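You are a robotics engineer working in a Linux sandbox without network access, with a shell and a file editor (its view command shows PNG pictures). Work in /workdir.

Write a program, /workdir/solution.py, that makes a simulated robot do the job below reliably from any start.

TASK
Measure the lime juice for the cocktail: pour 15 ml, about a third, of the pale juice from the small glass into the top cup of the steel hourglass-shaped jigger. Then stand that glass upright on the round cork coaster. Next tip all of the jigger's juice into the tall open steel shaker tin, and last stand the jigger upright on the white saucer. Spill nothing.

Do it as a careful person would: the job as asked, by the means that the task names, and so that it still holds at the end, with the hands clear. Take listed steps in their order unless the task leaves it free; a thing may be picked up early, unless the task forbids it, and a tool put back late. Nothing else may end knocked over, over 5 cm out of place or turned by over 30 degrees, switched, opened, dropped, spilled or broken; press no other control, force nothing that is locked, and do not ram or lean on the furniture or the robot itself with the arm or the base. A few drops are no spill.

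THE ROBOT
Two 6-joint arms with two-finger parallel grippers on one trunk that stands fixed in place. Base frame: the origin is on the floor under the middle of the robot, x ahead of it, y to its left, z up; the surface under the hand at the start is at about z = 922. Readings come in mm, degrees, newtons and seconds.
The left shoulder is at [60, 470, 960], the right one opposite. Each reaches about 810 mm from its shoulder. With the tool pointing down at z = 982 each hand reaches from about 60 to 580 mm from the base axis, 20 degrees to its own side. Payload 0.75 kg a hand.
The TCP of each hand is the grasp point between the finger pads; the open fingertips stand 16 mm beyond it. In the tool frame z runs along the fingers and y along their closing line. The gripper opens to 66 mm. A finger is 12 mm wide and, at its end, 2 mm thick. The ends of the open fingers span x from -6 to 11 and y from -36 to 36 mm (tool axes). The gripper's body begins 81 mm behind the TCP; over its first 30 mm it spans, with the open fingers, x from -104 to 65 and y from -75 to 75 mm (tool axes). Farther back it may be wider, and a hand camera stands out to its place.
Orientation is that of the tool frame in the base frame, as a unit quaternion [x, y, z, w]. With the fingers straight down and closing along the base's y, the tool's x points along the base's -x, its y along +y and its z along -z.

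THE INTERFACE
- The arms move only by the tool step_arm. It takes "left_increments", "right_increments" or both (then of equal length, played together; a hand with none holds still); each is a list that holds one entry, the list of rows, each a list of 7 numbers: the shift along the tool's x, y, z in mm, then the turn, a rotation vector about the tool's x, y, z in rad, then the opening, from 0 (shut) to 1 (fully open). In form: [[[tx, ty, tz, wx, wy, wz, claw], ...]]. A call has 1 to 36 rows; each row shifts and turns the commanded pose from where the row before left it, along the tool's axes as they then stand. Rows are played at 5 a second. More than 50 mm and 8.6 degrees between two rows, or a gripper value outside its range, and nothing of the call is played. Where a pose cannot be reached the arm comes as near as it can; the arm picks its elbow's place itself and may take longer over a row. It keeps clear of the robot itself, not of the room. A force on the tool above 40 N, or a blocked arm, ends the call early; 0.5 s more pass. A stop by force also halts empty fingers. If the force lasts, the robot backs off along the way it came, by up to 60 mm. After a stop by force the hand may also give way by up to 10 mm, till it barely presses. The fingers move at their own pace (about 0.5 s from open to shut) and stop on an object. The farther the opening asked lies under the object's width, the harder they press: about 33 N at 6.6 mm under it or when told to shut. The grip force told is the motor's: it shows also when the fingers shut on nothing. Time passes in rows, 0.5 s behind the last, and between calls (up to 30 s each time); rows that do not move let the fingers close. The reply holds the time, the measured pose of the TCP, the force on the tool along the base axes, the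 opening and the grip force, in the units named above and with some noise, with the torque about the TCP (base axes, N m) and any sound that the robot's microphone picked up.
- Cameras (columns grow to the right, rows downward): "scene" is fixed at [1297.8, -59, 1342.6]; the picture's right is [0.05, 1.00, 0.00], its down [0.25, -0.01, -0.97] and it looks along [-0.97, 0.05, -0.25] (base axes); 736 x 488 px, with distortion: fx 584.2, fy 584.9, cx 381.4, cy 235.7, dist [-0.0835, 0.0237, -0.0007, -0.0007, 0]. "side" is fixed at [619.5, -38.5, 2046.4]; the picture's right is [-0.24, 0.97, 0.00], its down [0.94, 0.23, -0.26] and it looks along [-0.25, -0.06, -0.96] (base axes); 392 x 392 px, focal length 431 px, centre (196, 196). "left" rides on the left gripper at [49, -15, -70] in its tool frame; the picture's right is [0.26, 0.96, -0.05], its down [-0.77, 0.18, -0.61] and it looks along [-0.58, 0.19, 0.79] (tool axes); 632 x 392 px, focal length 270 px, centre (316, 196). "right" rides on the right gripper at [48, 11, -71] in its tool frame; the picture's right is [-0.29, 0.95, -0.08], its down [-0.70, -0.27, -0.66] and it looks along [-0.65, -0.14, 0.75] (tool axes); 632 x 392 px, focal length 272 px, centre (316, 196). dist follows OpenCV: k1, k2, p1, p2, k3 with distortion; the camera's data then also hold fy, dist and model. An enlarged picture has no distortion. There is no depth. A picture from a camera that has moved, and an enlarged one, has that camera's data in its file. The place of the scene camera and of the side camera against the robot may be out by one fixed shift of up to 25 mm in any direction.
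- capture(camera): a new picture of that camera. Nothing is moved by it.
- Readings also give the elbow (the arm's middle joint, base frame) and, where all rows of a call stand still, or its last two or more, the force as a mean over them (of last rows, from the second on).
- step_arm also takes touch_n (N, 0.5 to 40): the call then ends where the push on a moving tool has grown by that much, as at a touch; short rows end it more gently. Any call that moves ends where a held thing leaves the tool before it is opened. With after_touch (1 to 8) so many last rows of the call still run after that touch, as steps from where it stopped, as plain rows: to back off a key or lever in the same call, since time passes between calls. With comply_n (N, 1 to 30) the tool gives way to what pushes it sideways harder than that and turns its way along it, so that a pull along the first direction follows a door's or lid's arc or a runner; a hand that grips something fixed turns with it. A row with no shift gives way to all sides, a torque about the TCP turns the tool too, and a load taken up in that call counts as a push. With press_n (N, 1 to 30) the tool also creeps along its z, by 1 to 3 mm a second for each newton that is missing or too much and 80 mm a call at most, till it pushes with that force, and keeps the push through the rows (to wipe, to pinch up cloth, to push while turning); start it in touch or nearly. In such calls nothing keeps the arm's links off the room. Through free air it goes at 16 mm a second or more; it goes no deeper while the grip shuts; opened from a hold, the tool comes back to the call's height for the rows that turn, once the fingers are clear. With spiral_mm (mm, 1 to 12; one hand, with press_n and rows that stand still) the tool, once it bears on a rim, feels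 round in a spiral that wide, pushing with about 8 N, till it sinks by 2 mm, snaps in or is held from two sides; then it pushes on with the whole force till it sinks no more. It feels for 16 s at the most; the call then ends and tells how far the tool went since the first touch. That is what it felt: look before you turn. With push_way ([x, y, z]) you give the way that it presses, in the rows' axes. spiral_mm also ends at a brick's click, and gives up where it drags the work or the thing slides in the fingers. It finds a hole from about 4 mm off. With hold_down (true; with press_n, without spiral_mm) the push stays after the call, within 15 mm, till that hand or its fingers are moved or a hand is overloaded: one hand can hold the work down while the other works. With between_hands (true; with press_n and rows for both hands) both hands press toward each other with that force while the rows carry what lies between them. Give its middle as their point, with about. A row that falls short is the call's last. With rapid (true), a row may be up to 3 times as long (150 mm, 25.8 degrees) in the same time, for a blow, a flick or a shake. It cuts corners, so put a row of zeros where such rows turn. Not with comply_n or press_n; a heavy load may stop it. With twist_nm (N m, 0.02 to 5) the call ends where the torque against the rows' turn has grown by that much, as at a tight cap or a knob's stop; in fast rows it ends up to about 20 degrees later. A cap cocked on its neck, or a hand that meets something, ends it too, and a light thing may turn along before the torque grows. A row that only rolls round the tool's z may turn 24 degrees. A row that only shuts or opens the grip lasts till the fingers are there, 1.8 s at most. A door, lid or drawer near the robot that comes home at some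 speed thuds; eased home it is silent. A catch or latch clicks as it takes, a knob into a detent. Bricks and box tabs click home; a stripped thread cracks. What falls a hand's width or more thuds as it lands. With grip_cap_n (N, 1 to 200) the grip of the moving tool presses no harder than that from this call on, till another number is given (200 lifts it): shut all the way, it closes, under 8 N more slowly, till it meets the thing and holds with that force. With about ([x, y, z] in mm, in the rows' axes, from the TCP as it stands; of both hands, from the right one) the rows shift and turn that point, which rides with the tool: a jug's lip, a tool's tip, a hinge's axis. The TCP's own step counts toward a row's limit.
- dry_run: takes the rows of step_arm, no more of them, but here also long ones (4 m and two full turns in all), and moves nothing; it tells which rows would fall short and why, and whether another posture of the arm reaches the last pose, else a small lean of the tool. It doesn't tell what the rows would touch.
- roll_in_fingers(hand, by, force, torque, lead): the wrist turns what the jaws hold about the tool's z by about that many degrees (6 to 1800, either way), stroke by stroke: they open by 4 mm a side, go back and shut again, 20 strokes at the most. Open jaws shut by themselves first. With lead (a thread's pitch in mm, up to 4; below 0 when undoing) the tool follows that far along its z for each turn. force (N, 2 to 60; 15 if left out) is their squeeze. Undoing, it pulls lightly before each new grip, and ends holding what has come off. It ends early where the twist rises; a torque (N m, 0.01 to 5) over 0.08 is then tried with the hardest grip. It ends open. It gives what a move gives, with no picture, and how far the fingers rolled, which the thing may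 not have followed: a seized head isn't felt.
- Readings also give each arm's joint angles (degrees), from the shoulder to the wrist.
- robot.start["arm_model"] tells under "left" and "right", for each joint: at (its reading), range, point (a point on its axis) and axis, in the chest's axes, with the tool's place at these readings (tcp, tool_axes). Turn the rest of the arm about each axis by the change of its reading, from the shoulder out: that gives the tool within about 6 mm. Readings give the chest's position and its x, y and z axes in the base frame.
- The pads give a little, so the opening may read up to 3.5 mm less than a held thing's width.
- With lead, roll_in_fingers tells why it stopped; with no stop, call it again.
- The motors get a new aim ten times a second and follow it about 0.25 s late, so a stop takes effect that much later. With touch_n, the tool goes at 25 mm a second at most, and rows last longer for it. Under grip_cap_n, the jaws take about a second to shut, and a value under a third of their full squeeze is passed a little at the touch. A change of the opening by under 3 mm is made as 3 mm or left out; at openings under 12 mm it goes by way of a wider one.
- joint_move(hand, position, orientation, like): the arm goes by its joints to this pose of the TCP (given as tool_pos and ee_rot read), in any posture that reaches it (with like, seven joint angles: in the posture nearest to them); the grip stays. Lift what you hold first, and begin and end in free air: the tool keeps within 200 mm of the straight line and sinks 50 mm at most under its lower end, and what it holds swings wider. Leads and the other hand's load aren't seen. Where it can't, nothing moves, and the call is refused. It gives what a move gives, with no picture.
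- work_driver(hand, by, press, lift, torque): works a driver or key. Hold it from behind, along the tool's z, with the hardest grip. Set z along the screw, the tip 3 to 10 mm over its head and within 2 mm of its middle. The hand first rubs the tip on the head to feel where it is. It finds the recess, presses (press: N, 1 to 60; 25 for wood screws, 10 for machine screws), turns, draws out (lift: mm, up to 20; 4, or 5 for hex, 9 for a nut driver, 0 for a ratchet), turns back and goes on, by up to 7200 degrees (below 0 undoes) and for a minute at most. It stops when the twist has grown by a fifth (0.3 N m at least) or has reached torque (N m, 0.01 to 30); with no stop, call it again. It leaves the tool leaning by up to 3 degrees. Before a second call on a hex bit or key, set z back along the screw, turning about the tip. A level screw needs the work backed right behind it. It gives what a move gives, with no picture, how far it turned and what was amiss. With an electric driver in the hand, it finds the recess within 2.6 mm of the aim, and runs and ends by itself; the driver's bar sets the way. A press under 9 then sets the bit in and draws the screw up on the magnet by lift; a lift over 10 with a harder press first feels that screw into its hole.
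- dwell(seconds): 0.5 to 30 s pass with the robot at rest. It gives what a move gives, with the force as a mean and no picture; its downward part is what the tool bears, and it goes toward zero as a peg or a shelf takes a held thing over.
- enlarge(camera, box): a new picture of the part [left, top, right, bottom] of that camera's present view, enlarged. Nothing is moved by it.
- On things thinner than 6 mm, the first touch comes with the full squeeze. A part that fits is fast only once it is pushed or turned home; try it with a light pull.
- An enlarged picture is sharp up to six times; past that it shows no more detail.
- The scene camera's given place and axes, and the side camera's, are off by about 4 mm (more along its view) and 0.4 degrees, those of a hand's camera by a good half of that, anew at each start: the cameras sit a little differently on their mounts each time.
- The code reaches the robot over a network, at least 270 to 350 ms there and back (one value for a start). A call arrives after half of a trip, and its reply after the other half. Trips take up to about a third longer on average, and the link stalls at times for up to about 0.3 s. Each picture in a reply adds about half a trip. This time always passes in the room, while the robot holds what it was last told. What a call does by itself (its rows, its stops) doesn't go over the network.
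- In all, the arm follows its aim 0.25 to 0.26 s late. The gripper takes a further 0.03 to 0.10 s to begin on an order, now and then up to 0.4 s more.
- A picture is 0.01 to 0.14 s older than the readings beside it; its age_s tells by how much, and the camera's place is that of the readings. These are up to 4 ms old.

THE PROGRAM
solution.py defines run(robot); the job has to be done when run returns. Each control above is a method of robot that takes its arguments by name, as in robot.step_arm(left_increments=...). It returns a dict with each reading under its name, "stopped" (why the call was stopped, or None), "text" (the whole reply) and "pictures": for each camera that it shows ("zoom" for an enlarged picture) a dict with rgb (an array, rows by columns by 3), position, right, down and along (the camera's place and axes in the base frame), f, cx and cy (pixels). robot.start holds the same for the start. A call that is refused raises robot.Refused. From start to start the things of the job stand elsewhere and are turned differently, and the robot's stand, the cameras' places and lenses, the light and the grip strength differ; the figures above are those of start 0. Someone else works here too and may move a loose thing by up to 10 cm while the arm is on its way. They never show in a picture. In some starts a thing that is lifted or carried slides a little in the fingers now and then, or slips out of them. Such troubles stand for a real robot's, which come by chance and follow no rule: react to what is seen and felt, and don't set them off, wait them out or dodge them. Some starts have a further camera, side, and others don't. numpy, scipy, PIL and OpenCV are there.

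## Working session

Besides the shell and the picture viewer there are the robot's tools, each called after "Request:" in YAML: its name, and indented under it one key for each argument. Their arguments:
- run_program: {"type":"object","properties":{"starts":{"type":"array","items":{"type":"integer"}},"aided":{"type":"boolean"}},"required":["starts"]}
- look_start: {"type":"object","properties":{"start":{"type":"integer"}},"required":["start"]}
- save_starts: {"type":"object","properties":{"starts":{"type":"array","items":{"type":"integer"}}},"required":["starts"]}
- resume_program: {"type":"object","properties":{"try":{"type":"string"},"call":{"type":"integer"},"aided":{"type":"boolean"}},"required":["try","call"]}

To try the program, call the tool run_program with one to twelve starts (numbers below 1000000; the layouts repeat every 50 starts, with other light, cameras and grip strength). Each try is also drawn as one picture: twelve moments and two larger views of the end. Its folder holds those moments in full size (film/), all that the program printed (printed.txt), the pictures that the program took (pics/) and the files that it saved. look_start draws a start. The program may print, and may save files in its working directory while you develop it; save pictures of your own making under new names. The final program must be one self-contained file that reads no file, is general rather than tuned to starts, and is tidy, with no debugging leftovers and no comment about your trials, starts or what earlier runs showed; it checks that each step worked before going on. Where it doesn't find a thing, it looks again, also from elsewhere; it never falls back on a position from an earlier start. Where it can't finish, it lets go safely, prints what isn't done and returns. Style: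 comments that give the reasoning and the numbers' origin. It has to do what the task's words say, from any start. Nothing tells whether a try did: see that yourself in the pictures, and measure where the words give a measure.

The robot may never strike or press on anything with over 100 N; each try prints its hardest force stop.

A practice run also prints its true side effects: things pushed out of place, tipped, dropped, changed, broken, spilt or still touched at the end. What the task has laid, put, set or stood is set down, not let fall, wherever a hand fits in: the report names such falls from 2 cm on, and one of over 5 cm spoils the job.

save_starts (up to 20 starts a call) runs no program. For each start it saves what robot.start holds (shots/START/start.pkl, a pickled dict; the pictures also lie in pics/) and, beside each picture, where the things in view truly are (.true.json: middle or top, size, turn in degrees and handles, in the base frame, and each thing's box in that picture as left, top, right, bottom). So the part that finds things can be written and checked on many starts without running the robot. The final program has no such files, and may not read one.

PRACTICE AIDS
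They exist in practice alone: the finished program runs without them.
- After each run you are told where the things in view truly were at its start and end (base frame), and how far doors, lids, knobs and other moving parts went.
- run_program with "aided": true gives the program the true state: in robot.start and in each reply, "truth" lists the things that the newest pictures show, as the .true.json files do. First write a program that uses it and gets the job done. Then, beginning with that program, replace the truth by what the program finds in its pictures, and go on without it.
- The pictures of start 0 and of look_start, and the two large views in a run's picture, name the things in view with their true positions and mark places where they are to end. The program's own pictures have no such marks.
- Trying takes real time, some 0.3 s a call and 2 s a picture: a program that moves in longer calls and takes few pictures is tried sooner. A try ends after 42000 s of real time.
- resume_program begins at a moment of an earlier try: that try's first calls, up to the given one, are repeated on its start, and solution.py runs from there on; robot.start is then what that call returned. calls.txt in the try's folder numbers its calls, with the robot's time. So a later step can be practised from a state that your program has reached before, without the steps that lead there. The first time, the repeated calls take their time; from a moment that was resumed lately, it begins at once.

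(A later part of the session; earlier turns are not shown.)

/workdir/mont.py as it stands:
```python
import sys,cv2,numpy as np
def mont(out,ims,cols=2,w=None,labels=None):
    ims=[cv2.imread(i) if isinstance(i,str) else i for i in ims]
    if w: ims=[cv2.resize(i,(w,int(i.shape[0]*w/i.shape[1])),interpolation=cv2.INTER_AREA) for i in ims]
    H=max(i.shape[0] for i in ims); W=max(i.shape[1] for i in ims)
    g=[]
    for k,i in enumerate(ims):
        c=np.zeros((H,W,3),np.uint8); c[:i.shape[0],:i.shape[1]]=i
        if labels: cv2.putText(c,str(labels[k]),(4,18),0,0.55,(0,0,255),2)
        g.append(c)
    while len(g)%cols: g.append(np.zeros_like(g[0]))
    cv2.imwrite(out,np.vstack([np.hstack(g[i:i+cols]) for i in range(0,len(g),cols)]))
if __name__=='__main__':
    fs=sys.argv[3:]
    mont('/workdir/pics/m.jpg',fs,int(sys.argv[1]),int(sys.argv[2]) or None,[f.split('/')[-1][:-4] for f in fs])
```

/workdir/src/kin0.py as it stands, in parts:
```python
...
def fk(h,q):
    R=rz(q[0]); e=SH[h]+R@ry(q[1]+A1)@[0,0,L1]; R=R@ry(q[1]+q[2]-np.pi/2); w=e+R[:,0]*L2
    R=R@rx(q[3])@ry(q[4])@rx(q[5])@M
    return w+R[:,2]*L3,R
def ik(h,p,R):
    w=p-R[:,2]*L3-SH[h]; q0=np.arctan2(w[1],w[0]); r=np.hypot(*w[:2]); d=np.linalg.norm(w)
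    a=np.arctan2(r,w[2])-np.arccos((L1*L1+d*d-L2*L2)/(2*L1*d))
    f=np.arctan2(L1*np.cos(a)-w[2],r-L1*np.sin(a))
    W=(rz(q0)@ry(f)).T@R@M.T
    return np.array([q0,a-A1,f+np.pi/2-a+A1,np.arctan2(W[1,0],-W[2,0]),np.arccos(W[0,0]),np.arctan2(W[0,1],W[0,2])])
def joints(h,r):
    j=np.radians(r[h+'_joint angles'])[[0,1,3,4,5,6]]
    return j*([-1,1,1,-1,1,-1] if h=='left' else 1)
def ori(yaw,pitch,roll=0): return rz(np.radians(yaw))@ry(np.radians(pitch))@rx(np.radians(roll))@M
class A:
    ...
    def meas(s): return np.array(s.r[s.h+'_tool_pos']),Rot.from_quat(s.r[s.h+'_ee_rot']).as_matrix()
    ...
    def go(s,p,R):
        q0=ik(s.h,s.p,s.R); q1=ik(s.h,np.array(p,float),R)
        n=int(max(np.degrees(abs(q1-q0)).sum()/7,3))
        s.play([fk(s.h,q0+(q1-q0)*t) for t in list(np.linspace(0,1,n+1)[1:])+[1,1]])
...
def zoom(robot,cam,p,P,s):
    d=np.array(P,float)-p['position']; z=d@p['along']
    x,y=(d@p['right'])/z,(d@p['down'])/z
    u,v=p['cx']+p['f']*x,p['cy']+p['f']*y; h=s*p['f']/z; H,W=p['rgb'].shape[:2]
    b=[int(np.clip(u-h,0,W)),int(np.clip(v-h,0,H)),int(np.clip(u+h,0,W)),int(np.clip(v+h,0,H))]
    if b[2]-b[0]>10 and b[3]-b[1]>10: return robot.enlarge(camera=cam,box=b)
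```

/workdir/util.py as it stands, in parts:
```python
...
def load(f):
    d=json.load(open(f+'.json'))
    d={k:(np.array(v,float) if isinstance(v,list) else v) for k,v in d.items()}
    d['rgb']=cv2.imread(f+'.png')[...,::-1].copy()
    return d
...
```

```bash
cd /workdir; cat > src/exp2.py <<'E'
import pickle
def run(robot):
    st=robot.start; T={t['name']:t for t in st['truth']}; log={'truth':st['truth'],'tiles':[],'zooms':[],'hand':[]}
    for cam,n in (('side',3),('scene',2)):
        p=st['pictures'][cam]; H,W=p['rgb'].shape[:2]
        for i in range(n):
            for j in range(n):
                log['tiles'].append((cam,robot.enlarge(camera=cam,box=[max(0,W*i//n-4),max(0,H*j//n-4),min(W,W*(i+1)//n+4),min(H,H*(j+1)//n+4)])['pictures']['zoom']))
        for n,s in [('lime juice glass',60),('jigger',75),('shaker tin',110),('salt saucer',90),('coaster',70)]:
            r=zoom(robot,cam,p,T[n].get('centre',T[n].get('top')),s)
            if r: log['zooms'].append((cam,n,r['pictures']['zoom']))
    a=A(robot,'left')
    a.go([300,470,1250],ori(0,70))
    for p,o in [([330,200,1230],(-45,80,0)),([330,100,1230],(-50,75,-40)),([350,150,1300],(-50,60,-90)),([400,150,1350],(-45,40,-150)),([300,50,1300],(-40,40,-165)),([330,100,1230],(-50,75,-40)),([330,200,1230],(-45,80,0)),
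                ([250,100,1100],(-20,50,0)),([240,0,1080],(-10,30,0)),([240,0,1080],(-10,30,-70)),([240,50,1100],(-40,35,0)),([240,50,1100],(-40,35,70)),([400,150,1300],(-50,60,90)),([400,150,1350],(-45,40,150)),([330,200,1230],(-45,80,0))]:
        a.go(p,ori(*o))
        log['hand'].append((a.meas(),joints('left',a.r),robot.capture(camera='left')['pictures']['left']))
    pickle.dump(log,open('log.pkl','wb'))
E
cat src/kin0.py src/exp2.py > solution.py; python3 -c "
from solution import *
for p,o in [([330,200,1230],(-45,80,0)),([330,100,1230],(-50,75,-40)),([350,150,1300],(-50,60,-90)),([400,150,1350],(-45,40,-150)),([300,50,1300],(-40,40,-165)),([330,100,1230],(-50,75,-40)),([330,200,1230],(-45,80,0)),
                ([250,100,1100],(-20,50,0)),([240,0,1080],(-10,30,0)),([240,0,1080],(-10,30,-70)),([240,50,1100],(-40,35,0)),([240,50,1100],(-40,35,70)),([400,150,1300],(-50,60,90)),([400,150,1350],(-45,40,150)),([330,200,1230],(-45,80,0))]: print(np.degrees(ik('left',np.array(p),ori(*o))).round())"
```

```text
[-45.   9.  44.  -0. 117.   0.]
[-54.  nan  nan  nan  nan  nan]
[-47.  nan  nan  nan  nan  nan]
[-42.  nan  nan  nan  nan  nan]
[-69.   9.  44.  22.  82. 172.]
[-54.  nan  nan  nan  nan  nan]
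[-45.   9.  44.  -0. 117.   0.]
[-78.  -5.  97.  36.  68. -66.]
[-89.  17.  83.  61.  76. -93.]
[ -89.   17.   83.   61.   76. -163.]
[-80.  -7. 107.  49.  44. -65.]
[-80.  -7. 107.  49.  44.   5.]
[-41.  nan  nan  nan  nan  nan]
[-42.  nan  nan  nan  nan  nan]
[-45.   9.  44.  -0. 117.   0.]
/workdir/solution.py:14: RuntimeWarning: invalid value encountered in arccos
  a=np.arctan2(r,w[2])-np.arccos((L1*L1+d*d-L2*L2)/(2*L1*d))
```

```bash
cd /workdir; python3 - <<'E'
s=open('src/exp2.py').read()
i=s.index("    for p,o in"); j=s.index("        log['hand']")
s=s[:i]+'''    for q in QS:
        a.go(*fk('left',np.radians(q)))
'''+s[j:]+'''
QS=[[-45,9,44,0,117,0],[-55,12,38,0,100,-90],[-58,10,36,0,80,-165],[-40,10,36,0,75,-165],[-22,0,46,0,85,-165],[-58,10,36,0,80,-165],[-55,12,38,0,100,-90],[-45,9,44,0,117,0],[-78,-10,75,20,80,-40],
[-78,-5,97,36,68,-66],[-89,17,83,61,76,-93],[-89,17,83,61,76,-163],[-80,-7,107,49,44,-65],[-80,-7,107,49,44,5],[-78,-10,75,20,80,-40],[-45,9,44,0,117,0]]
'''
open('src/exp2.py','w').write(s)
E
cat src/kin0.py src/exp2.py > solution.py
```

```text
(no output)
```

Request:
run_program:
  starts: [3,11,22]
  aided: true

```text
start 3: the program crashed; ended at 31 s after 31 calls; force stops 0; side effects: none; picture: runs/008_start3/film.png
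truly, at the start (base frame, mm): lime juice glass middle [424.0, -60.0, 961.0], turned -9.0 degrees; jigger middle [523.0, 49.0, 986.0], turned -18.0 degrees; coaster top [439.0, 176.0, 931.0], turned 81.0 degrees; shaker tin middle [616.0, -202.0, 1008.0], turned -134.0 degrees; salt saucer top [654.0, 25.0, 932.0], turned 75.0 degrees; garnish board middle [395.0, 466.0, 949.0], turned 98.0 degrees; egg middle [446.0, 456.0, 961.0], turned -37.0 degrees; terracotta dish middle [519.0, 427.0, 961.0], turned 96.0 degrees; bottle cap middle [407.0, 295.0, 937.0], turned 73.0 degrees; lime wheel middle [498.0, 588.0, 943.0], turned 121.0 degrees; orange liqueur bottle middle [492.0, -274.0, 1034.0], turned 149.0 degrees; lime middle [425.0, 699.0, 949.0], turned 125.0 degrees; mezcal bottle middle [597.0, -358.0, 1100.0], turned 177.0 degrees; bottle pourer middle [597.0, -358.0, 1298.0], turned 177.0 degrees; cutting board middle [560.0, 500.0, 933.0], turned 97.0 degrees; martini glass middle [548.0, 277.0, 1008.0], turned 90.0 degrees
truly, at the end (base frame, mm): lime juice glass middle [424.0, -60.0, 961.0], turned -9.0 degrees; jigger middle [523.0, 49.0, 986.0], turned -18.0 degrees; coaster top [439.0, 176.0, 931.0], turned 81.0 degrees; shaker tin middle [616.0, -202.0, 1008.0], turned -134.0 degrees; salt saucer top [654.0, 25.0, 932.0], turned 75.0 degrees; orange liqueur bottle middle [492.0, -274.0, 1034.0], turned 149.0 degrees; mezcal bottle middle [597.0, -358.0, 1100.0], turned 177.0 degrees; bottle pourer middle [597.0, -358.0, 1298.0], turned 177.0 degrees; ice cube middle [554.0, -731.0, 1014.0], turned 167.0 degrees; ice cube middle [566.0, -774.0, 1014.0], turned -143.0 degrees; coaster middle [439.0, 176.0, 928.0], turned 81.0 degrees; ice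 bucket middle [597.0, -742.0, 980.0], turned 106.0 degrees
left cmd [ 300.  470. 1250.] err [ 2.1  0.2 -5.6] [ 0.1  1.2 -0.1] q [ -0. -24.  78.  -0. 107.   0.] fk [ 0.4 -0.2  0.4] F [1.3, -1.5, -7.0] w 65.9
left cmd [ 329.   201.  1230.8] err [ 0.1  0.3 -0.7] [ 0.4 -0.3  0.1] q [-45.   9.  44.   1. 117.   0.] fk [ 0.5 -0.1 -0.2] F [-4.5, 6.8, -6.7] w 65.9
left cmd [ 318.5  100.8 1260.8] err [-0.   0.6 -2.1] [ 1.  -0.   0.2] q [-55.  12.  38.   1. 101. -90.] fk [ 0.1 -0.6 -0.3] F [-8.4, 11.2, -14.2] w 65.9
left cmd [ 318.9   55.7 1336. ] err [  5.3 -10.6 -19. ] [2.7 0.6 0.1] q [ -58.   12.   36.    1.   80. -165.] fk [0.2 0.1 0.5] F [5.3, -7.6, 4.2] w 65.9
Traceback (most recent call last):
  File "solution.py", line 63, in run
    a.go(*fk('left',np.radians(q)))
    ~~~~^^^^^^^^^^^^^^^^^^^^^^^^^^^
  File "solution.py", line 38, in go
    s.play([fk(s.h,q0+(q1-q0)*t) for t in list(np.linspace(0,1,n+1)[1:])+[1,1]])
    ~~~~~~^^^^^^^^^^^^^^^^^^^^^^^^^^^^^^^^^^^^^^^^^^^^^^^^^^^^^^^^^^^^^^^^^^^^^^
  File "solution.py", line 31, in play
    s.r=s.robot.step_arm(**{s.h+'_increments':[rows[i:i+36]]},**k)
        ~~~~~~~~~~~~~~~~^^^^^^^^^^^^^^^^^^^^^^^^^^^^^^^^^^^^^^^^^^
Refused: row 1 steps farther than a row can; nothing moved

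start 11: the program crashed; ended at 28 s after 31 calls; force stops 0; side effects: none; picture: runs/008_start11/film.png
truly, at the start (base frame, mm): lime juice glass middle [377.0, -47.0, 960.0], turned -60.0 degrees; jigger middle [461.0, 6.0, 985.0], turned -164.0 degrees; coaster top [425.0, 138.0, 929.0], turned -64.0 degrees; shaker tin middle [593.0, -175.0, 1007.0], turned -23.0 degrees; salt saucer top [640.0, 5.0, 930.0], turned 85.0 degrees; garnish board middle [423.0, 489.0, 947.0], turned 95.0 degrees; egg middle [474.0, 479.0, 960.0], turned -64.0 degrees; ice cube middle [465.0, -638.0, 1013.0], turned 105.0 degrees; ice cube middle [433.0, -669.0, 1013.0], turned 155.0 degrees; martini glass middle [509.0, 327.0, 1007.0], turned 70.0 degrees; orange liqueur bottle middle [441.0, -258.0, 1033.0], turned 141.0 degrees; ice cube middle [476.0, -681.0, 1013.0], turned 73.0 degrees; ice cube middle [509.0, -650.0, 1013.0], turned 58.0 degrees; ice cube middle [444.0, -713.0, 1013.0], turned -155.0 degrees; mezcal bottle middle [561.0, -343.0, 1099.0], turned -124.0 degrees; bottle pourer middle [561.0, -343.0, 1297.0], turned -124.0 degrees
truly, at the end (base frame, mm): lime juice glass middle [377.0, -47.0, 960.0], turned -60.0 degrees; jigger middle [461.0, 6.0, 985.0], turned -164.0 degrees; coaster top [425.0, 138.0, 929.0], turned -64.0 degrees; shaker tin middle [593.0, -175.0, 1007.0], turned -23.0 degrees; salt saucer top [640.0, 5.0, 930.0], turned 85.0 degrees; ice cube middle [465.0, -638.0, 1013.0], turned 105.0 degrees; ice cube middle [433.0, -669.0, 1013.0], turned 155.0 degrees; orange liqueur bottle middle [441.0, -258.0, 1033.0], turned 141.0 degrees; ice cube middle [476.0, -681.0, 1013.0], turned 73.0 degrees; ice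 cube middle [509.0, -650.0, 1013.0], turned 58.0 degrees; ice cube middle [444.0, -713.0, 1013.0], turned -155.0 degrees; mezcal bottle middle [561.0, -343.0, 1099.0], turned -124.0 degrees; bottle pourer middle [561.0, -343.0, 1297.0], turned -124.0 degrees; ice cube middle [505.0, -649.0, 989.0], turned 24.0 degrees; ice bucket middle [476.0, -681.0, 979.0], turned 44.0 degrees; ice cube middle [520.0, -694.0, 1013.0], turned -20.0 degrees
left cmd [ 300.  470. 1250.] err [ 3.1 -0.1 -5.2] [-0.1  1.5  0.1] q [ -0. -23.  78.  -0. 107.  -0.] fk [ 0.5 -0.2  0.1] F [0.2, 0.0, -7.7] w 66.0
left cmd [ 329.   201.  1230.8] err [ 0.1 -0.1 -1. ] [ 0.5 -0.   0.2] q [-45.   9.  44.   0. 117.  -0.] fk [ 0.5 -0.2 -0.5] F [-12.3, 14.1, -21.8] w 66.0
left cmd [ 318.5  100.8 1260.8] err [-0.9  0.1 -3. ] [ 1.2  0.  -0.3] q [-55.  13.  38.   1. 101. -90.] fk [-0.  -0.7 -0.5] F [-10.1, 16.4, -18.7] w 66.0
left cmd [ 318.9   55.7 1336. ] err [  4.3 -10.2 -18.3] [2.6 0.9 0. ] q [ -58.   12.   36.    1.   81. -165.] fk [ 0.4 -0.4  0.1] F [-0.6, 2.0, -8.4] w 66.0
Traceback (most recent call last):
  File "solution.py", line 63, in run
    a.go(*fk('left',np.radians(q)))
    ~~~~^^^^^^^^^^^^^^^^^^^^^^^^^^^
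  File "solution.py", line 38, in go
    s.play([fk(s.h,q0+(q1-q0)*t) for t in list(np.linspace(0,1,n+1)[1:])+[1,1]])
    ~~~~~~^^^^^^^^^^^^^^^^^^^^^^^^^^^^^^^^^^^^^^^^^^^^^^^^^^^^^^^^^^^^^^^^^^^^^^
  File "solution.py", line 31, in play
    s.r=s.robot.step_arm(**{s.h+'_increments':[rows[i:i+36]]},**k)
        ~~~~~~~~~~~~~~~~^^^^^^^^^^^^^^^^^^^^^^^^^^^^^^^^^^^^^^^^^^
Refused: row 1 steps farther than a row can; nothing moved

start 22: the program crashed; ended at 27 s after 31 calls; force stops 0; side effects: none; picture: runs/008_start22/film.png
truly, at the start (base frame, mm): lime juice glass middle [463.0, -117.0, 964.0], turned 177.0 degrees; jigger middle [443.0, 56.0, 989.0], turned -157.0 degrees; coaster top [405.0, 174.0, 934.0], turned -173.0 degrees; shaker tin middle [568.0, -221.0, 1011.0], turned -89.0 degrees; salt saucer top [579.0, 7.0, 934.0], turned 79.0 degrees; garnish board middle [401.0, 481.0, 951.0], turned 94.0 degrees; egg middle [452.0, 468.0, 964.0], turned -49.0 degrees; orange liqueur bottle middle [388.0, -276.0, 1037.0], turned 74.0 degrees; ice cube middle [388.0, -679.0, 1017.0], turned 150.0 degrees; ice cube middle [431.0, -666.0, 1017.0], turned 73.0 degrees; martini glass middle [487.0, 299.0, 1011.0], turned 21.0 degrees; ice cube middle [377.0, -723.0, 1017.0], turned -163.0 degrees; terracotta dish middle [522.0, 433.0, 964.0], turned 92.0 degrees; bottle cap middle [377.0, 279.0, 940.0], turned 107.0 degrees; ice cube middle [421.0, -710.0, 1017.0], turned 165.0 degrees; lime wheel middle [513.0, 595.0, 946.0], turned 117.0 degrees
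truly, at the end (base frame, mm): lime juice glass middle [463.0, -117.0, 964.0], turned 177.0 degrees; jigger middle [443.0, 56.0, 989.0], turned -157.0 degrees; coaster top [405.0, 174.0, 934.0], turned -173.0 degrees; shaker tin middle [568.0, -221.0, 1011.0], turned -89.0 degrees; salt saucer top [579.0, 7.0, 934.0], turned 79.0 degrees; ice cube middle [388.0, -679.0, 1017.0], turned 150.0 degrees; orange liqueur bottle middle [388.0, -276.0, 1037.0], turned 74.0 degrees; ice cube middle [431.0, -666.0, 1017.0], turned 73.0 degrees; ice cube middle [377.0, -723.0, 1017.0], turned -163.0 degrees; ice cube middle [421.0, -710.0, 1017.0], turned 165.0 degrees; ice bucket middle [421.0, -710.0, 983.0], turned 137.0 degrees; mezcal bottle middle [594.0, -340.0, 1103.0], turned 121.0 degrees; bottle pourer middle [594.0, -340.0, 1301.0], turned 121.0 degrees; coaster middle [405.0, 174.0, 931.0], turned -173.0 degrees; pint glass middle [685.0, -466.0, 1003.0], turned 146.0 degrees; martini glass middle [487.0, 299.0, 1011.0], turned 21.0 degrees
left cmd [ 300.  470. 1250.] err [ 1.9 -0.6 -5. ] [-0.1  1.4 -0.2] q [ -0. -24.  78.  -0. 107.   0.] fk [ 0.5 -0.1  0.2] F [0.3, -2.2, -7.8] w 66.0
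left cmd [ 329.   201.  1230.8] err [-0.8  0.2 -1.4] [ 0.3 -0.2  0.2] q [-45.   9.  45.   1. 117.  -0.] fk [ 0.6 -0.2 -0.5] F [-10.6, 13.8, -18.6] w 66.0
left cmd [ 318.5  100.8 1260.8] err [-0.6  0.4 -2.5] [ 1.1 -0.   0.1] q [-55.  13.  37.   1. 101. -90.] fk [ 0.2 -0.5  0.1] F [-8.7, 13.8, -16.6] w 66.0
left cmd [ 318.9   55.7 1336. ] err [  5.   -9.9 -15.3] [1.9 0.6 0. ] q [ -58.   12.   36.    1.   80. -165.] fk [-0.1 -0.6 -0.3] F [4.5, -6.9, 4.5] w 66.0
Traceback (most recent call last):
  File "solution.py", line 63, in run
    a.go(*fk('left',np.radians(q)))
    ~~~~^^^^^^^^^^^^^^^^^^^^^^^^^^^
  File "solution.py", line 38, in go
    s.play([fk(s.h,q0+(q1-q0)*t) for t in list(np.linspace(0,1,n+1)[1:])+[1,1]])
    ~~~~~~^^^^^^^^^^^^^^^^^^^^^^^^^^^^^^^^^^^^^^^^^^^^^^^^^^^^^^^^^^^^^^^^^^^^^^
  File "solution.py", line 31, in play
    s.r=s.robot.step_arm(**{s.h+'_increments':[rows[i:i+36]]},**k)
        ~~~~~~~~~~~~~~~~^^^^^^^^^^^^^^^^^^^^^^^^^^^^^^^^^^^^^^^^^^
Refused: row 1 steps farther than a row can; nothing moved
```

```bash
cd /workdir; ls runs runs/*_start3; python3 mont.py 3 520 $(ls runs/*_start11/pics/*left.png | sed -n '2,6p;11,14p')
```

```text
runs:
002_start1
004_start4
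005_start4
006_start10
007_start10
008_start11
008_start22
008_start3

runs/008_start3:
calls.txt
film
film.png
pics
printed.txt
solution.py
```

View /workdir/pics/m.jpg

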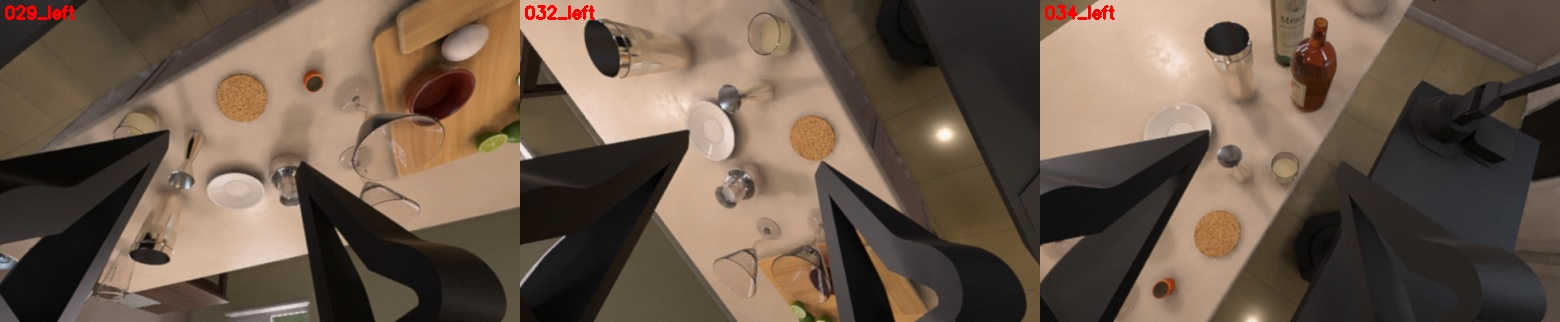

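```bash
cd /workdir; sed -i 's|n=int(max(np.degrees(abs(q1-q0)).sum()/7,3))|n=int(max(np.degrees(abs(q1-q0))@[2,2,1.5,1,1,1]/7,3))+1|; s|^        print(s.h,.cmd.|        say(s.h,"cmd"|' src/kin0.py; cat >> src/kin0.py <<'E'
def say(*a): print(*a,file=open('log.txt','a'))
E
cat src/kin0.py src/exp2.py > solution.py
```

```text
(no output)
```

Request:
run_program:
  starts: [3,11,22]
  aided: true

```text
start 3: the program ran to its end; ended at 115 s after 59 calls; force stops 0; side effects: none; picture: runs/009_start3/film.png
truly, at the start (base frame, mm): lime juice glass middle [424.0, -60.0, 961.0], turned -9.0 degrees; jigger middle [523.0, 49.0, 986.0], turned -18.0 degrees; coaster top [439.0, 176.0, 931.0], turned 81.0 degrees; shaker tin middle [616.0, -202.0, 1008.0], turned -134.0 degrees; salt saucer top [654.0, 25.0, 932.0], turned 75.0 degrees; garnish board middle [395.0, 466.0, 949.0], turned 98.0 degrees; egg middle [446.0, 456.0, 961.0], turned -37.0 degrees; terracotta dish middle [519.0, 427.0, 961.0], turned 96.0 degrees; bottle cap middle [407.0, 295.0, 937.0], turned 73.0 degrees; lime wheel middle [498.0, 588.0, 943.0], turned 121.0 degrees; orange liqueur bottle middle [492.0, -274.0, 1034.0], turned 149.0 degrees; lime middle [425.0, 699.0, 949.0], turned 125.0 degrees; mezcal bottle middle [597.0, -358.0, 1100.0], turned 177.0 degrees; bottle pourer middle [597.0, -358.0, 1298.0], turned 177.0 degrees; cutting board middle [560.0, 500.0, 933.0], turned 97.0 degrees; martini glass middle [548.0, 277.0, 1008.0], turned 90.0 degrees
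truly, at the end (base frame, mm): lime juice glass middle [424.0, -60.0, 961.0], turned -9.0 degrees; jigger middle [523.0, 49.0, 986.0], turned -18.0 degrees; coaster top [439.0, 176.0, 931.0], turned 81.0 degrees; shaker tin middle [616.0, -202.0, 1008.0], turned -134.0 degrees; salt saucer top [654.0, 25.0, 932.0], turned 75.0 degrees; orange liqueur bottle middle [492.0, -274.0, 1034.0], turned 149.0 degrees; bottle cap middle [407.0, 295.0, 937.0], turned 73.0 degrees; coaster middle [439.0, 176.0, 928.0], turned 81.0 degrees; martini glass middle [548.0, 277.0, 1008.0], turned 90.0 degrees; mezcal bottle middle [597.0, -358.0, 1100.0], turned 177.0 degrees; bottle pourer middle [597.0, -358.0, 1298.0], turned 177.0 degrees; ice cube middle [554.0, -731.0, 1014.0], turned 167.0 degrees; egg middle [446.0, 456.0, 961.0], turned -37.0 degrees; garnish board middle [395.0, 466.0, 949.0], turned 98.0 degrees; shaker cap middle [659.0, 171.0, 1011.0], turned 123.0 degrees; terracotta dish middle [519.0, 427.0, 961.0], turned 96.0 degrees

start 11: the program ran to its end; ended at 110 s after 59 calls; force stops 0; side effects: none; picture: runs/009_start11/film.png
truly, at the start (base frame, mm): lime juice glass middle [377.0, -47.0, 960.0], turned -60.0 degrees; jigger middle [461.0, 6.0, 985.0], turned -164.0 degrees; coaster top [425.0, 138.0, 929.0], turned -64.0 degrees; shaker tin middle [593.0, -175.0, 1007.0], turned -23.0 degrees; salt saucer top [640.0, 5.0, 930.0], turned 85.0 degrees; garnish board middle [423.0, 489.0, 947.0], turned 95.0 degrees; egg middle [474.0, 479.0, 960.0], turned -64.0 degrees; ice cube middle [465.0, -638.0, 1013.0], turned 105.0 degrees; ice cube middle [433.0, -669.0, 1013.0], turned 155.0 degrees; martini glass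 middle [509.0, 327.0, 1007.0], turned 70.0 degrees; orange liqueur bottle middle [441.0, -258.0, 1033.0], turned 141.0 degrees; ice cube middle [476.0, -681.0, 1013.0], turned 73.0 degrees; ice cube middle [509.0, -650.0, 1013.0], turned 58.0 degrees; ice cube middle [444.0, -713.0, 1013.0], turned -155.0 degrees; mezcal bottle middle [561.0, -343.0, 1099.0], turned -124.0 degrees; bottle pourer middle [561.0, -343.0, 1297.0], turned -124.0 degrees
truly, at the end (base frame, mm): lime juice glass middle [377.0, -47.0, 960.0], turned -60.0 degrees; jigger middle [461.0, 6.0, 985.0], turned -164.0 degrees; coaster top [425.0, 138.0, 929.0], turned -64.0 degrees; shaker tin middle [593.0, -175.0, 1007.0], turned -23.0 degrees; salt saucer top [640.0, 5.0, 930.0], turned 85.0 degrees; ice cube middle [465.0, -638.0, 1013.0], turned 105.0 degrees; ice cube middle [433.0, -669.0, 1013.0], turned 155.0 degrees; orange liqueur bottle middle [441.0, -258.0, 1033.0], turned 141.0 degrees; ice cube middle [476.0, -681.0, 1013.0], turned 73.0 degrees; ice cube middle [509.0, -650.0, 1013.0], turned 58.0 degrees; ice cube middle [444.0, -713.0, 1013.0], turned -155.0 degrees; martini glass middle [509.0, 327.0, 1007.0], turned 70.0 degrees; mezcal bottle middle [561.0, -343.0, 1099.0], turned -124.0 degrees; bottle pourer middle [561.0, -343.0, 1297.0], turned -124.0 degrees; ice cube middle [505.0, -649.0, 989.0], turned 24.0 degrees; coaster middle [425.0, 138.0, 927.0], turned -64.0 degrees

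start 22: the program ran to its end; ended at 108 s after 59 calls; force stops 0; side effects: none; picture: runs/009_start22/film.png
truly, at the start (base frame, mm): lime juice glass middle [463.0, -117.0, 964.0], turned 177.0 degrees; jigger middle [443.0, 56.0, 989.0], turned -157.0 degrees; coaster top [405.0, 174.0, 934.0], turned -173.0 degrees; shaker tin middle [568.0, -221.0, 1011.0], turned -89.0 degrees; salt saucer top [579.0, 7.0, 934.0], turned 79.0 degrees; garnish board middle [401.0, 481.0, 951.0], turned 94.0 degrees; egg middle [452.0, 468.0, 964.0], turned -49.0 degrees; orange liqueur bottle middle [388.0, -276.0, 1037.0], turned 74.0 degrees; ice cube middle [388.0, -679.0, 1017.0], turned 150.0 degrees; ice cube middle [431.0, -666.0, 1017.0], turned 73.0 degrees; martini glass middle [487.0, 299.0, 1011.0], turned 21.0 degrees; ice cube middle [377.0, -723.0, 1017.0], turned -163.0 degrees; terracotta dish middle [522.0, 433.0, 964.0], turned 92.0 degrees; bottle cap middle [377.0, 279.0, 940.0], turned 107.0 degrees; ice cube middle [421.0, -710.0, 1017.0], turned 165.0 degrees; lime wheel middle [513.0, 595.0, 946.0], turned 117.0 degrees
truly, at the end (base frame, mm): lime juice glass middle [463.0, -117.0, 964.0], turned 177.0 degrees; jigger middle [443.0, 56.0, 989.0], turned -157.0 degrees; coaster top [405.0, 174.0, 934.0], turned -173.0 degrees; shaker tin middle [568.0, -221.0, 1011.0], turned -89.0 degrees; salt saucer top [579.0, 7.0, 934.0], turned 79.0 degrees; ice cube middle [388.0, -679.0, 1017.0], turned 150.0 degrees; orange liqueur bottle middle [388.0, -276.0, 1037.0], turned 74.0 degrees; ice cube middle [431.0, -666.0, 1017.0], turned 73.0 degrees; martini glass middle [487.0, 299.0, 1011.0], turned 21.0 degrees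; ice cube middle [377.0, -723.0, 1017.0], turned -163.0 degrees; ice cube middle [421.0, -710.0, 1017.0], turned 165.0 degrees; bottle cap middle [377.0, 279.0, 940.0], turned 107.0 degrees; coaster middle [405.0, 174.0, 931.0], turned -173.0 degrees; ice bucket middle [421.0, -710.0, 983.0], turned 137.0 degrees; mezcal bottle middle [594.0, -340.0, 1103.0], turned 121.0 degrees; bottle pourer middle [594.0, -340.0, 1301.0], turned 121.0 degrees
```

```bash
cd /workdir; ls runs/009_start3; cat runs/009_start3/log.txt; python3 mont.py 3 520 $(ls runs/009_start11/pics/*left.png | sed -n '5,6p;11,14p')
```

```text
calls.txt
film
film.png
log.pkl
log.txt
pics
printed.txt
solution.py
left cmd [ 300.  470. 1250.] err [ 2.7 -0.5 -5.9] [-0.2  1.2 -0.2] q [ -0. -24.  78.  -0. 107.   0.] fk [ 0.6 -0.2 -0.2] F [0.8, -1.3, -7.1] w 65.9
left cmd [ 329.   201.  1230.8] err [-0.2  0.5 -1.1] [ 0.5 -0.3  0.1] q [-45.   9.  44.   1. 117.   0.] fk [ 0.3 -0.3 -0.4] F [-11.0, 13.3, -19.4] w 65.9
left cmd [ 318.5  100.8 1260.8] err [ 0.3 -0.8 -3.1] [ 0.7 -0.4 -0. ] q [-55.  12.  38.   1. 100. -90.] fk [-0.1 -0.2  0.2] F [-9.1, 12.7, -19.2] w 65.9
left cmd [ 318.9   55.7 1336. ] err [  5.8  -9.7 -19.4] [2.8 0.7 0. ] q [ -58.   12.   36.    1.   81. -165.] fk [0.2 0.3 0. ] F [0.9, -0.4, -6.6] w 65.9
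left cmd [ 441.6  149.8 1350.5] err [  6.6  -9.  -16.1] [ 1.4  1.  -0.1] q [ -40.   11.   37.    0.   74. -165.] fk [ 0.6 -0.6 -0. ] F [15.9, -14.6, 21.6] w 65.9
left cmd [ 455.5  310.2 1337.3] err [ 7.6 -5.7 -7.9] [0.5 0.9 0. ] q [ -23.    2.   45.    1.   85. -165.] fk [ 0.6 -0.3 -0.6] F [15.0, -7.8, 18.4] w 65.9
left cmd [ 318.9   55.7 1336. ] err [-1.1 -0.5 -2. ] [ 0.6 -0.2  0.2] q [ -58.   10.   36.    1.   80. -165.] fk [ 0.2 -0.3  0.6] F [-8.6, 15.6, -22.4] w 65.9
left cmd [ 318.5  100.8 1260.8] err [-1.2 -1.  -1.3] [ 0.5 -0.2  0. ] q [-56.  12.  38.   1. 100. -90.] fk [-0.  -0.5  0.2] F [-10.2, 12.7, -16.9] w 65.9
left cmd [ 329.   201.  1230.8] err [  4.2  -8.3 -10. ] [ 1.3  0.5 -0. ] q [-46.  11.  43.   1. 117.  -0.] fk [ 0.5 -0.5 -0.6] F [8.0, -9.4, 6.3] w 65.9
left cmd [ 206.6  104.1 1239.8] err [ -0.8  -7.5 -11.3] [ 2.  -0.2  0.1] q [-79.  -8.  75.  21.  80. -40.] fk [ 0.1 -0.5 -0.5] F [4.0, -14.1, 12.0] w 65.9
left cmd [ 250.2   98.5 1101.3] err [-0.9  0.3  1.6] [ 0.1 -0.5 -0.1] q [-78.  -5.  97.  36.  68. -66.] fk [ 0.4 -0.3  0.2] F [-0.1, 0.1, 5.8] w 65.9
left cmd [ 237.7    1.3 1076.3] err [ 0.5  2.1 -5.7] [ 1.  -0.1 -0. ] q [-89.  17.  84.  61.  76. -93.] fk [-0.2 -0.3 -0.7] F [1.6, 16.9, -3.2] w 65.9
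left cmd [ 237.7    1.3 1076.3] err [ 0.5  0.9 -5.3] [ 1.2 -0.4  0. ] q [ -89.   18.   84.   61.   76. -163.] fk [ 0.2 -0.4 -0.5] F [0.8, 9.0, -0.7] w 65.9
left cmd [ 240.2   50.8 1098.4] err [ -0.6  -4.2 -13.4] [ 2.  -0.3 -0. ] q [-80.  -5. 107.  50.  44. -65.] fk [ 0.3 -0.2  0. ] F [0.7, -15.5, 2.4] w 65.9
left cmd [ 240.2   50.8 1098.4] err [  0.4  -3.7 -13.9] [ 1.9 -0.2  0. ] q [-80.  -5. 107.  50.  44.   4.] fk [ 0.2 -0.4  0.3] F [0.8, -13.4, 1.2] w 65.9
left cmd [ 206.6  104.1 1239.8] err [ -0.9  -8.9 -16.1] [ 2.6 -0.5 -0.2] q [-79.  -8.  76.  21.  80. -40.] fk [-0.  -0.4 -0.6] F [0.1, -2.9, -7.7] w 65.9
left cmd [ 329.   201.  1230.8] err [-1.5 -1.2  0. ] [ 0.6 -0.3  0.1] q [-46.   9.  44.   1. 117.  -0.] fk [-0.1 -0.4 -0.1] F [-13.2, 13.2, -19.2] w 65.9
```

View /workdir/pics/m.jpg

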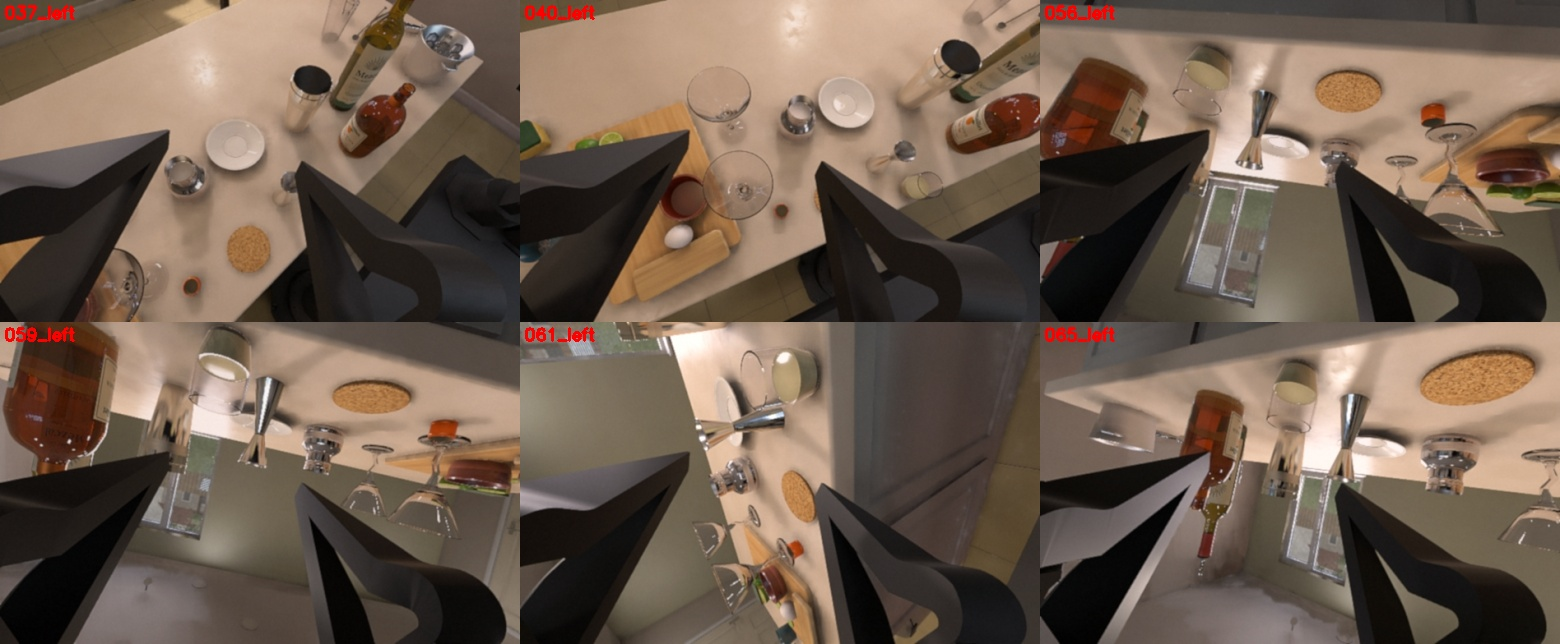

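```bash
cd /workdir; cat > t2.py <<'E'
import pickle,numpy as np,sys
sys.path.insert(0,'src'); from kin0 import *
exec(open('src/exp2.py').read())
np.set_printoptions(linewidth=200,suppress=True,precision=2)
L=[pickle.load(open(f'runs/009_start{s}/log.pkl','rb')) for s in (3,11,22)]
prev=np.array([0,-24,77,0,107,0])
for k,q in enumerate(QS):
    print(np.array(q),''.join('-0+'[int(np.sign(d))+1] for d in q-prev),*[np.degrees(l['hand'][k][1])-q for l in L]); prev=np.array(q)
E
python3 t2.py
```

```text
[-45   9  44   0 117   0] -+-0+0 [-0.3  0.   0.3  0.7  0.   0.1] [-0.3  0.2  0.   0.7  0.2 -0.1] [-0.1  0.2 -0.3  0.6  0.2 -0.2]
[-55  12  38   0 100 -90] -+-0-- [-0.4  0.1  0.4  0.8 -0.1  0.2] [-0.2  0.4 -0.3  0.5  0.7  0.4] [-0.3  0.3  0.   0.8  0.4  0.2]
[ -58   10   36    0   80 -165] ---0-- [-0.3  1.9  0.2  0.8  0.6  0.4] [-0.4  1.5  0.4  0.7  0.   0.3] [-0.4  1.7  0.   0.8  0.3  0.2]
[ -40   10   36    0   75 -165] +000-0 [-0.5  1.3  1.   0.5 -0.7  0.2] [-0.4  1.4  0.3  0.2  0.   0.2] [-0.5  1.5  0.2  0.4  0.3  0.1]
[ -22    0   46    0   85 -165] +-+0+0 [-0.6  1.7 -0.7  0.6  0.1 -0.3] [-0.3  1.5 -0.6  0.4  0.1  0. ] [-0.4  1.4 -0.8  0.2  0.3  0. ]
[ -58   10   36    0   80 -165] -+-0-0 [-0.5  0.1  0.   0.9  0.2 -0.1] [-0.2  0.3 -0.2  0.6  0.3  0.1] [-0.4 -0.2  0.9  0.8 -0.3  0. ]
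[-55  12  38   0 100 -90] +++0++ [-0.5  0.3 -0.3  0.6  0.3  0. ] [-0.6  0.3 -0.2  0.5  0.1 -0.4] [-0.7  0.5 -0.7  0.8  0.1 -0.3]
[-45   9  44   0 117   0] +-+0++ [-0.7  2.  -0.6  0.6  0.  -0.3] [-0.4  1.9 -0.8  0.4  0.1 -0.1] [-0.7  2.  -1.1  0.6  0.4 -0.2]
[-78 -10  75  20  80 -40] --++-- [-0.8  1.7  0.1  1.   0.3 -0.4] [-0.4  1.7 -0.6  0.4  0.9  0.1] [-0.7  1.6 -0.3  0.9  0.4 -0.4]
[-78  -5  97  36  68 -66] 0+++-- [-0.3  0.  -0.2  0.5  0.4 -0.1] [-0.6  0.  -0.3  0.3  0.7  0.1] [-0.4  0.1 -0.4  0.1  0.7  0.2]
[-89  17  83  61  76 -93] -+-++- [0.  0.3 0.8 0.2 0.1 0. ] [-0.1  0.3  0.7  0.2  0.3  0.1] [0.  0.2 0.7 0.1 0.  0.2]
[ -89   17   83   61   76 -163] 00000- [0.  0.5 0.5 0.4 0.1 0.1] [-0.1  0.3  0.7  0.2  0.2  0.1] [-0.1  0.5  0.3  0.4  0.3  0.3]
[-80  -7 107  49  44 -65] +-+--+ [-0.4  1.9 -0.1  0.7  0.5 -0.3] [-0.4  1.7  0.   0.7  0.4 -0.6] [-0.4  1.9 -0.2  0.5  0.8 -0.2]
[-80  -7 107  49  44   5] 00000+ [-0.3  1.9  0.   0.9  0.4 -0.5] [-0.4  1.7  0.   0.8  0.5 -0.2] [-0.4  1.7 -0.2  0.7  0.6 -0.6]
[-78 -10  75  20  80 -40] +---+- [-1.   1.8  0.9  1.3 -0.1 -0.3] [-0.8  1.6  0.4  0.9  0.3  0.2] [-0.9  1.7  0.4  0.9  0.3 -0.2]
[-45   9  44   0 117   0] ++--++ [-0.8  0.2 -0.3  1.   0.3 -0.2] [-0.7 -0.2  0.5  0.9 -0.4 -0.2] [-0.6  0.1 -0.1  0.7  0.1 -0.2]
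```

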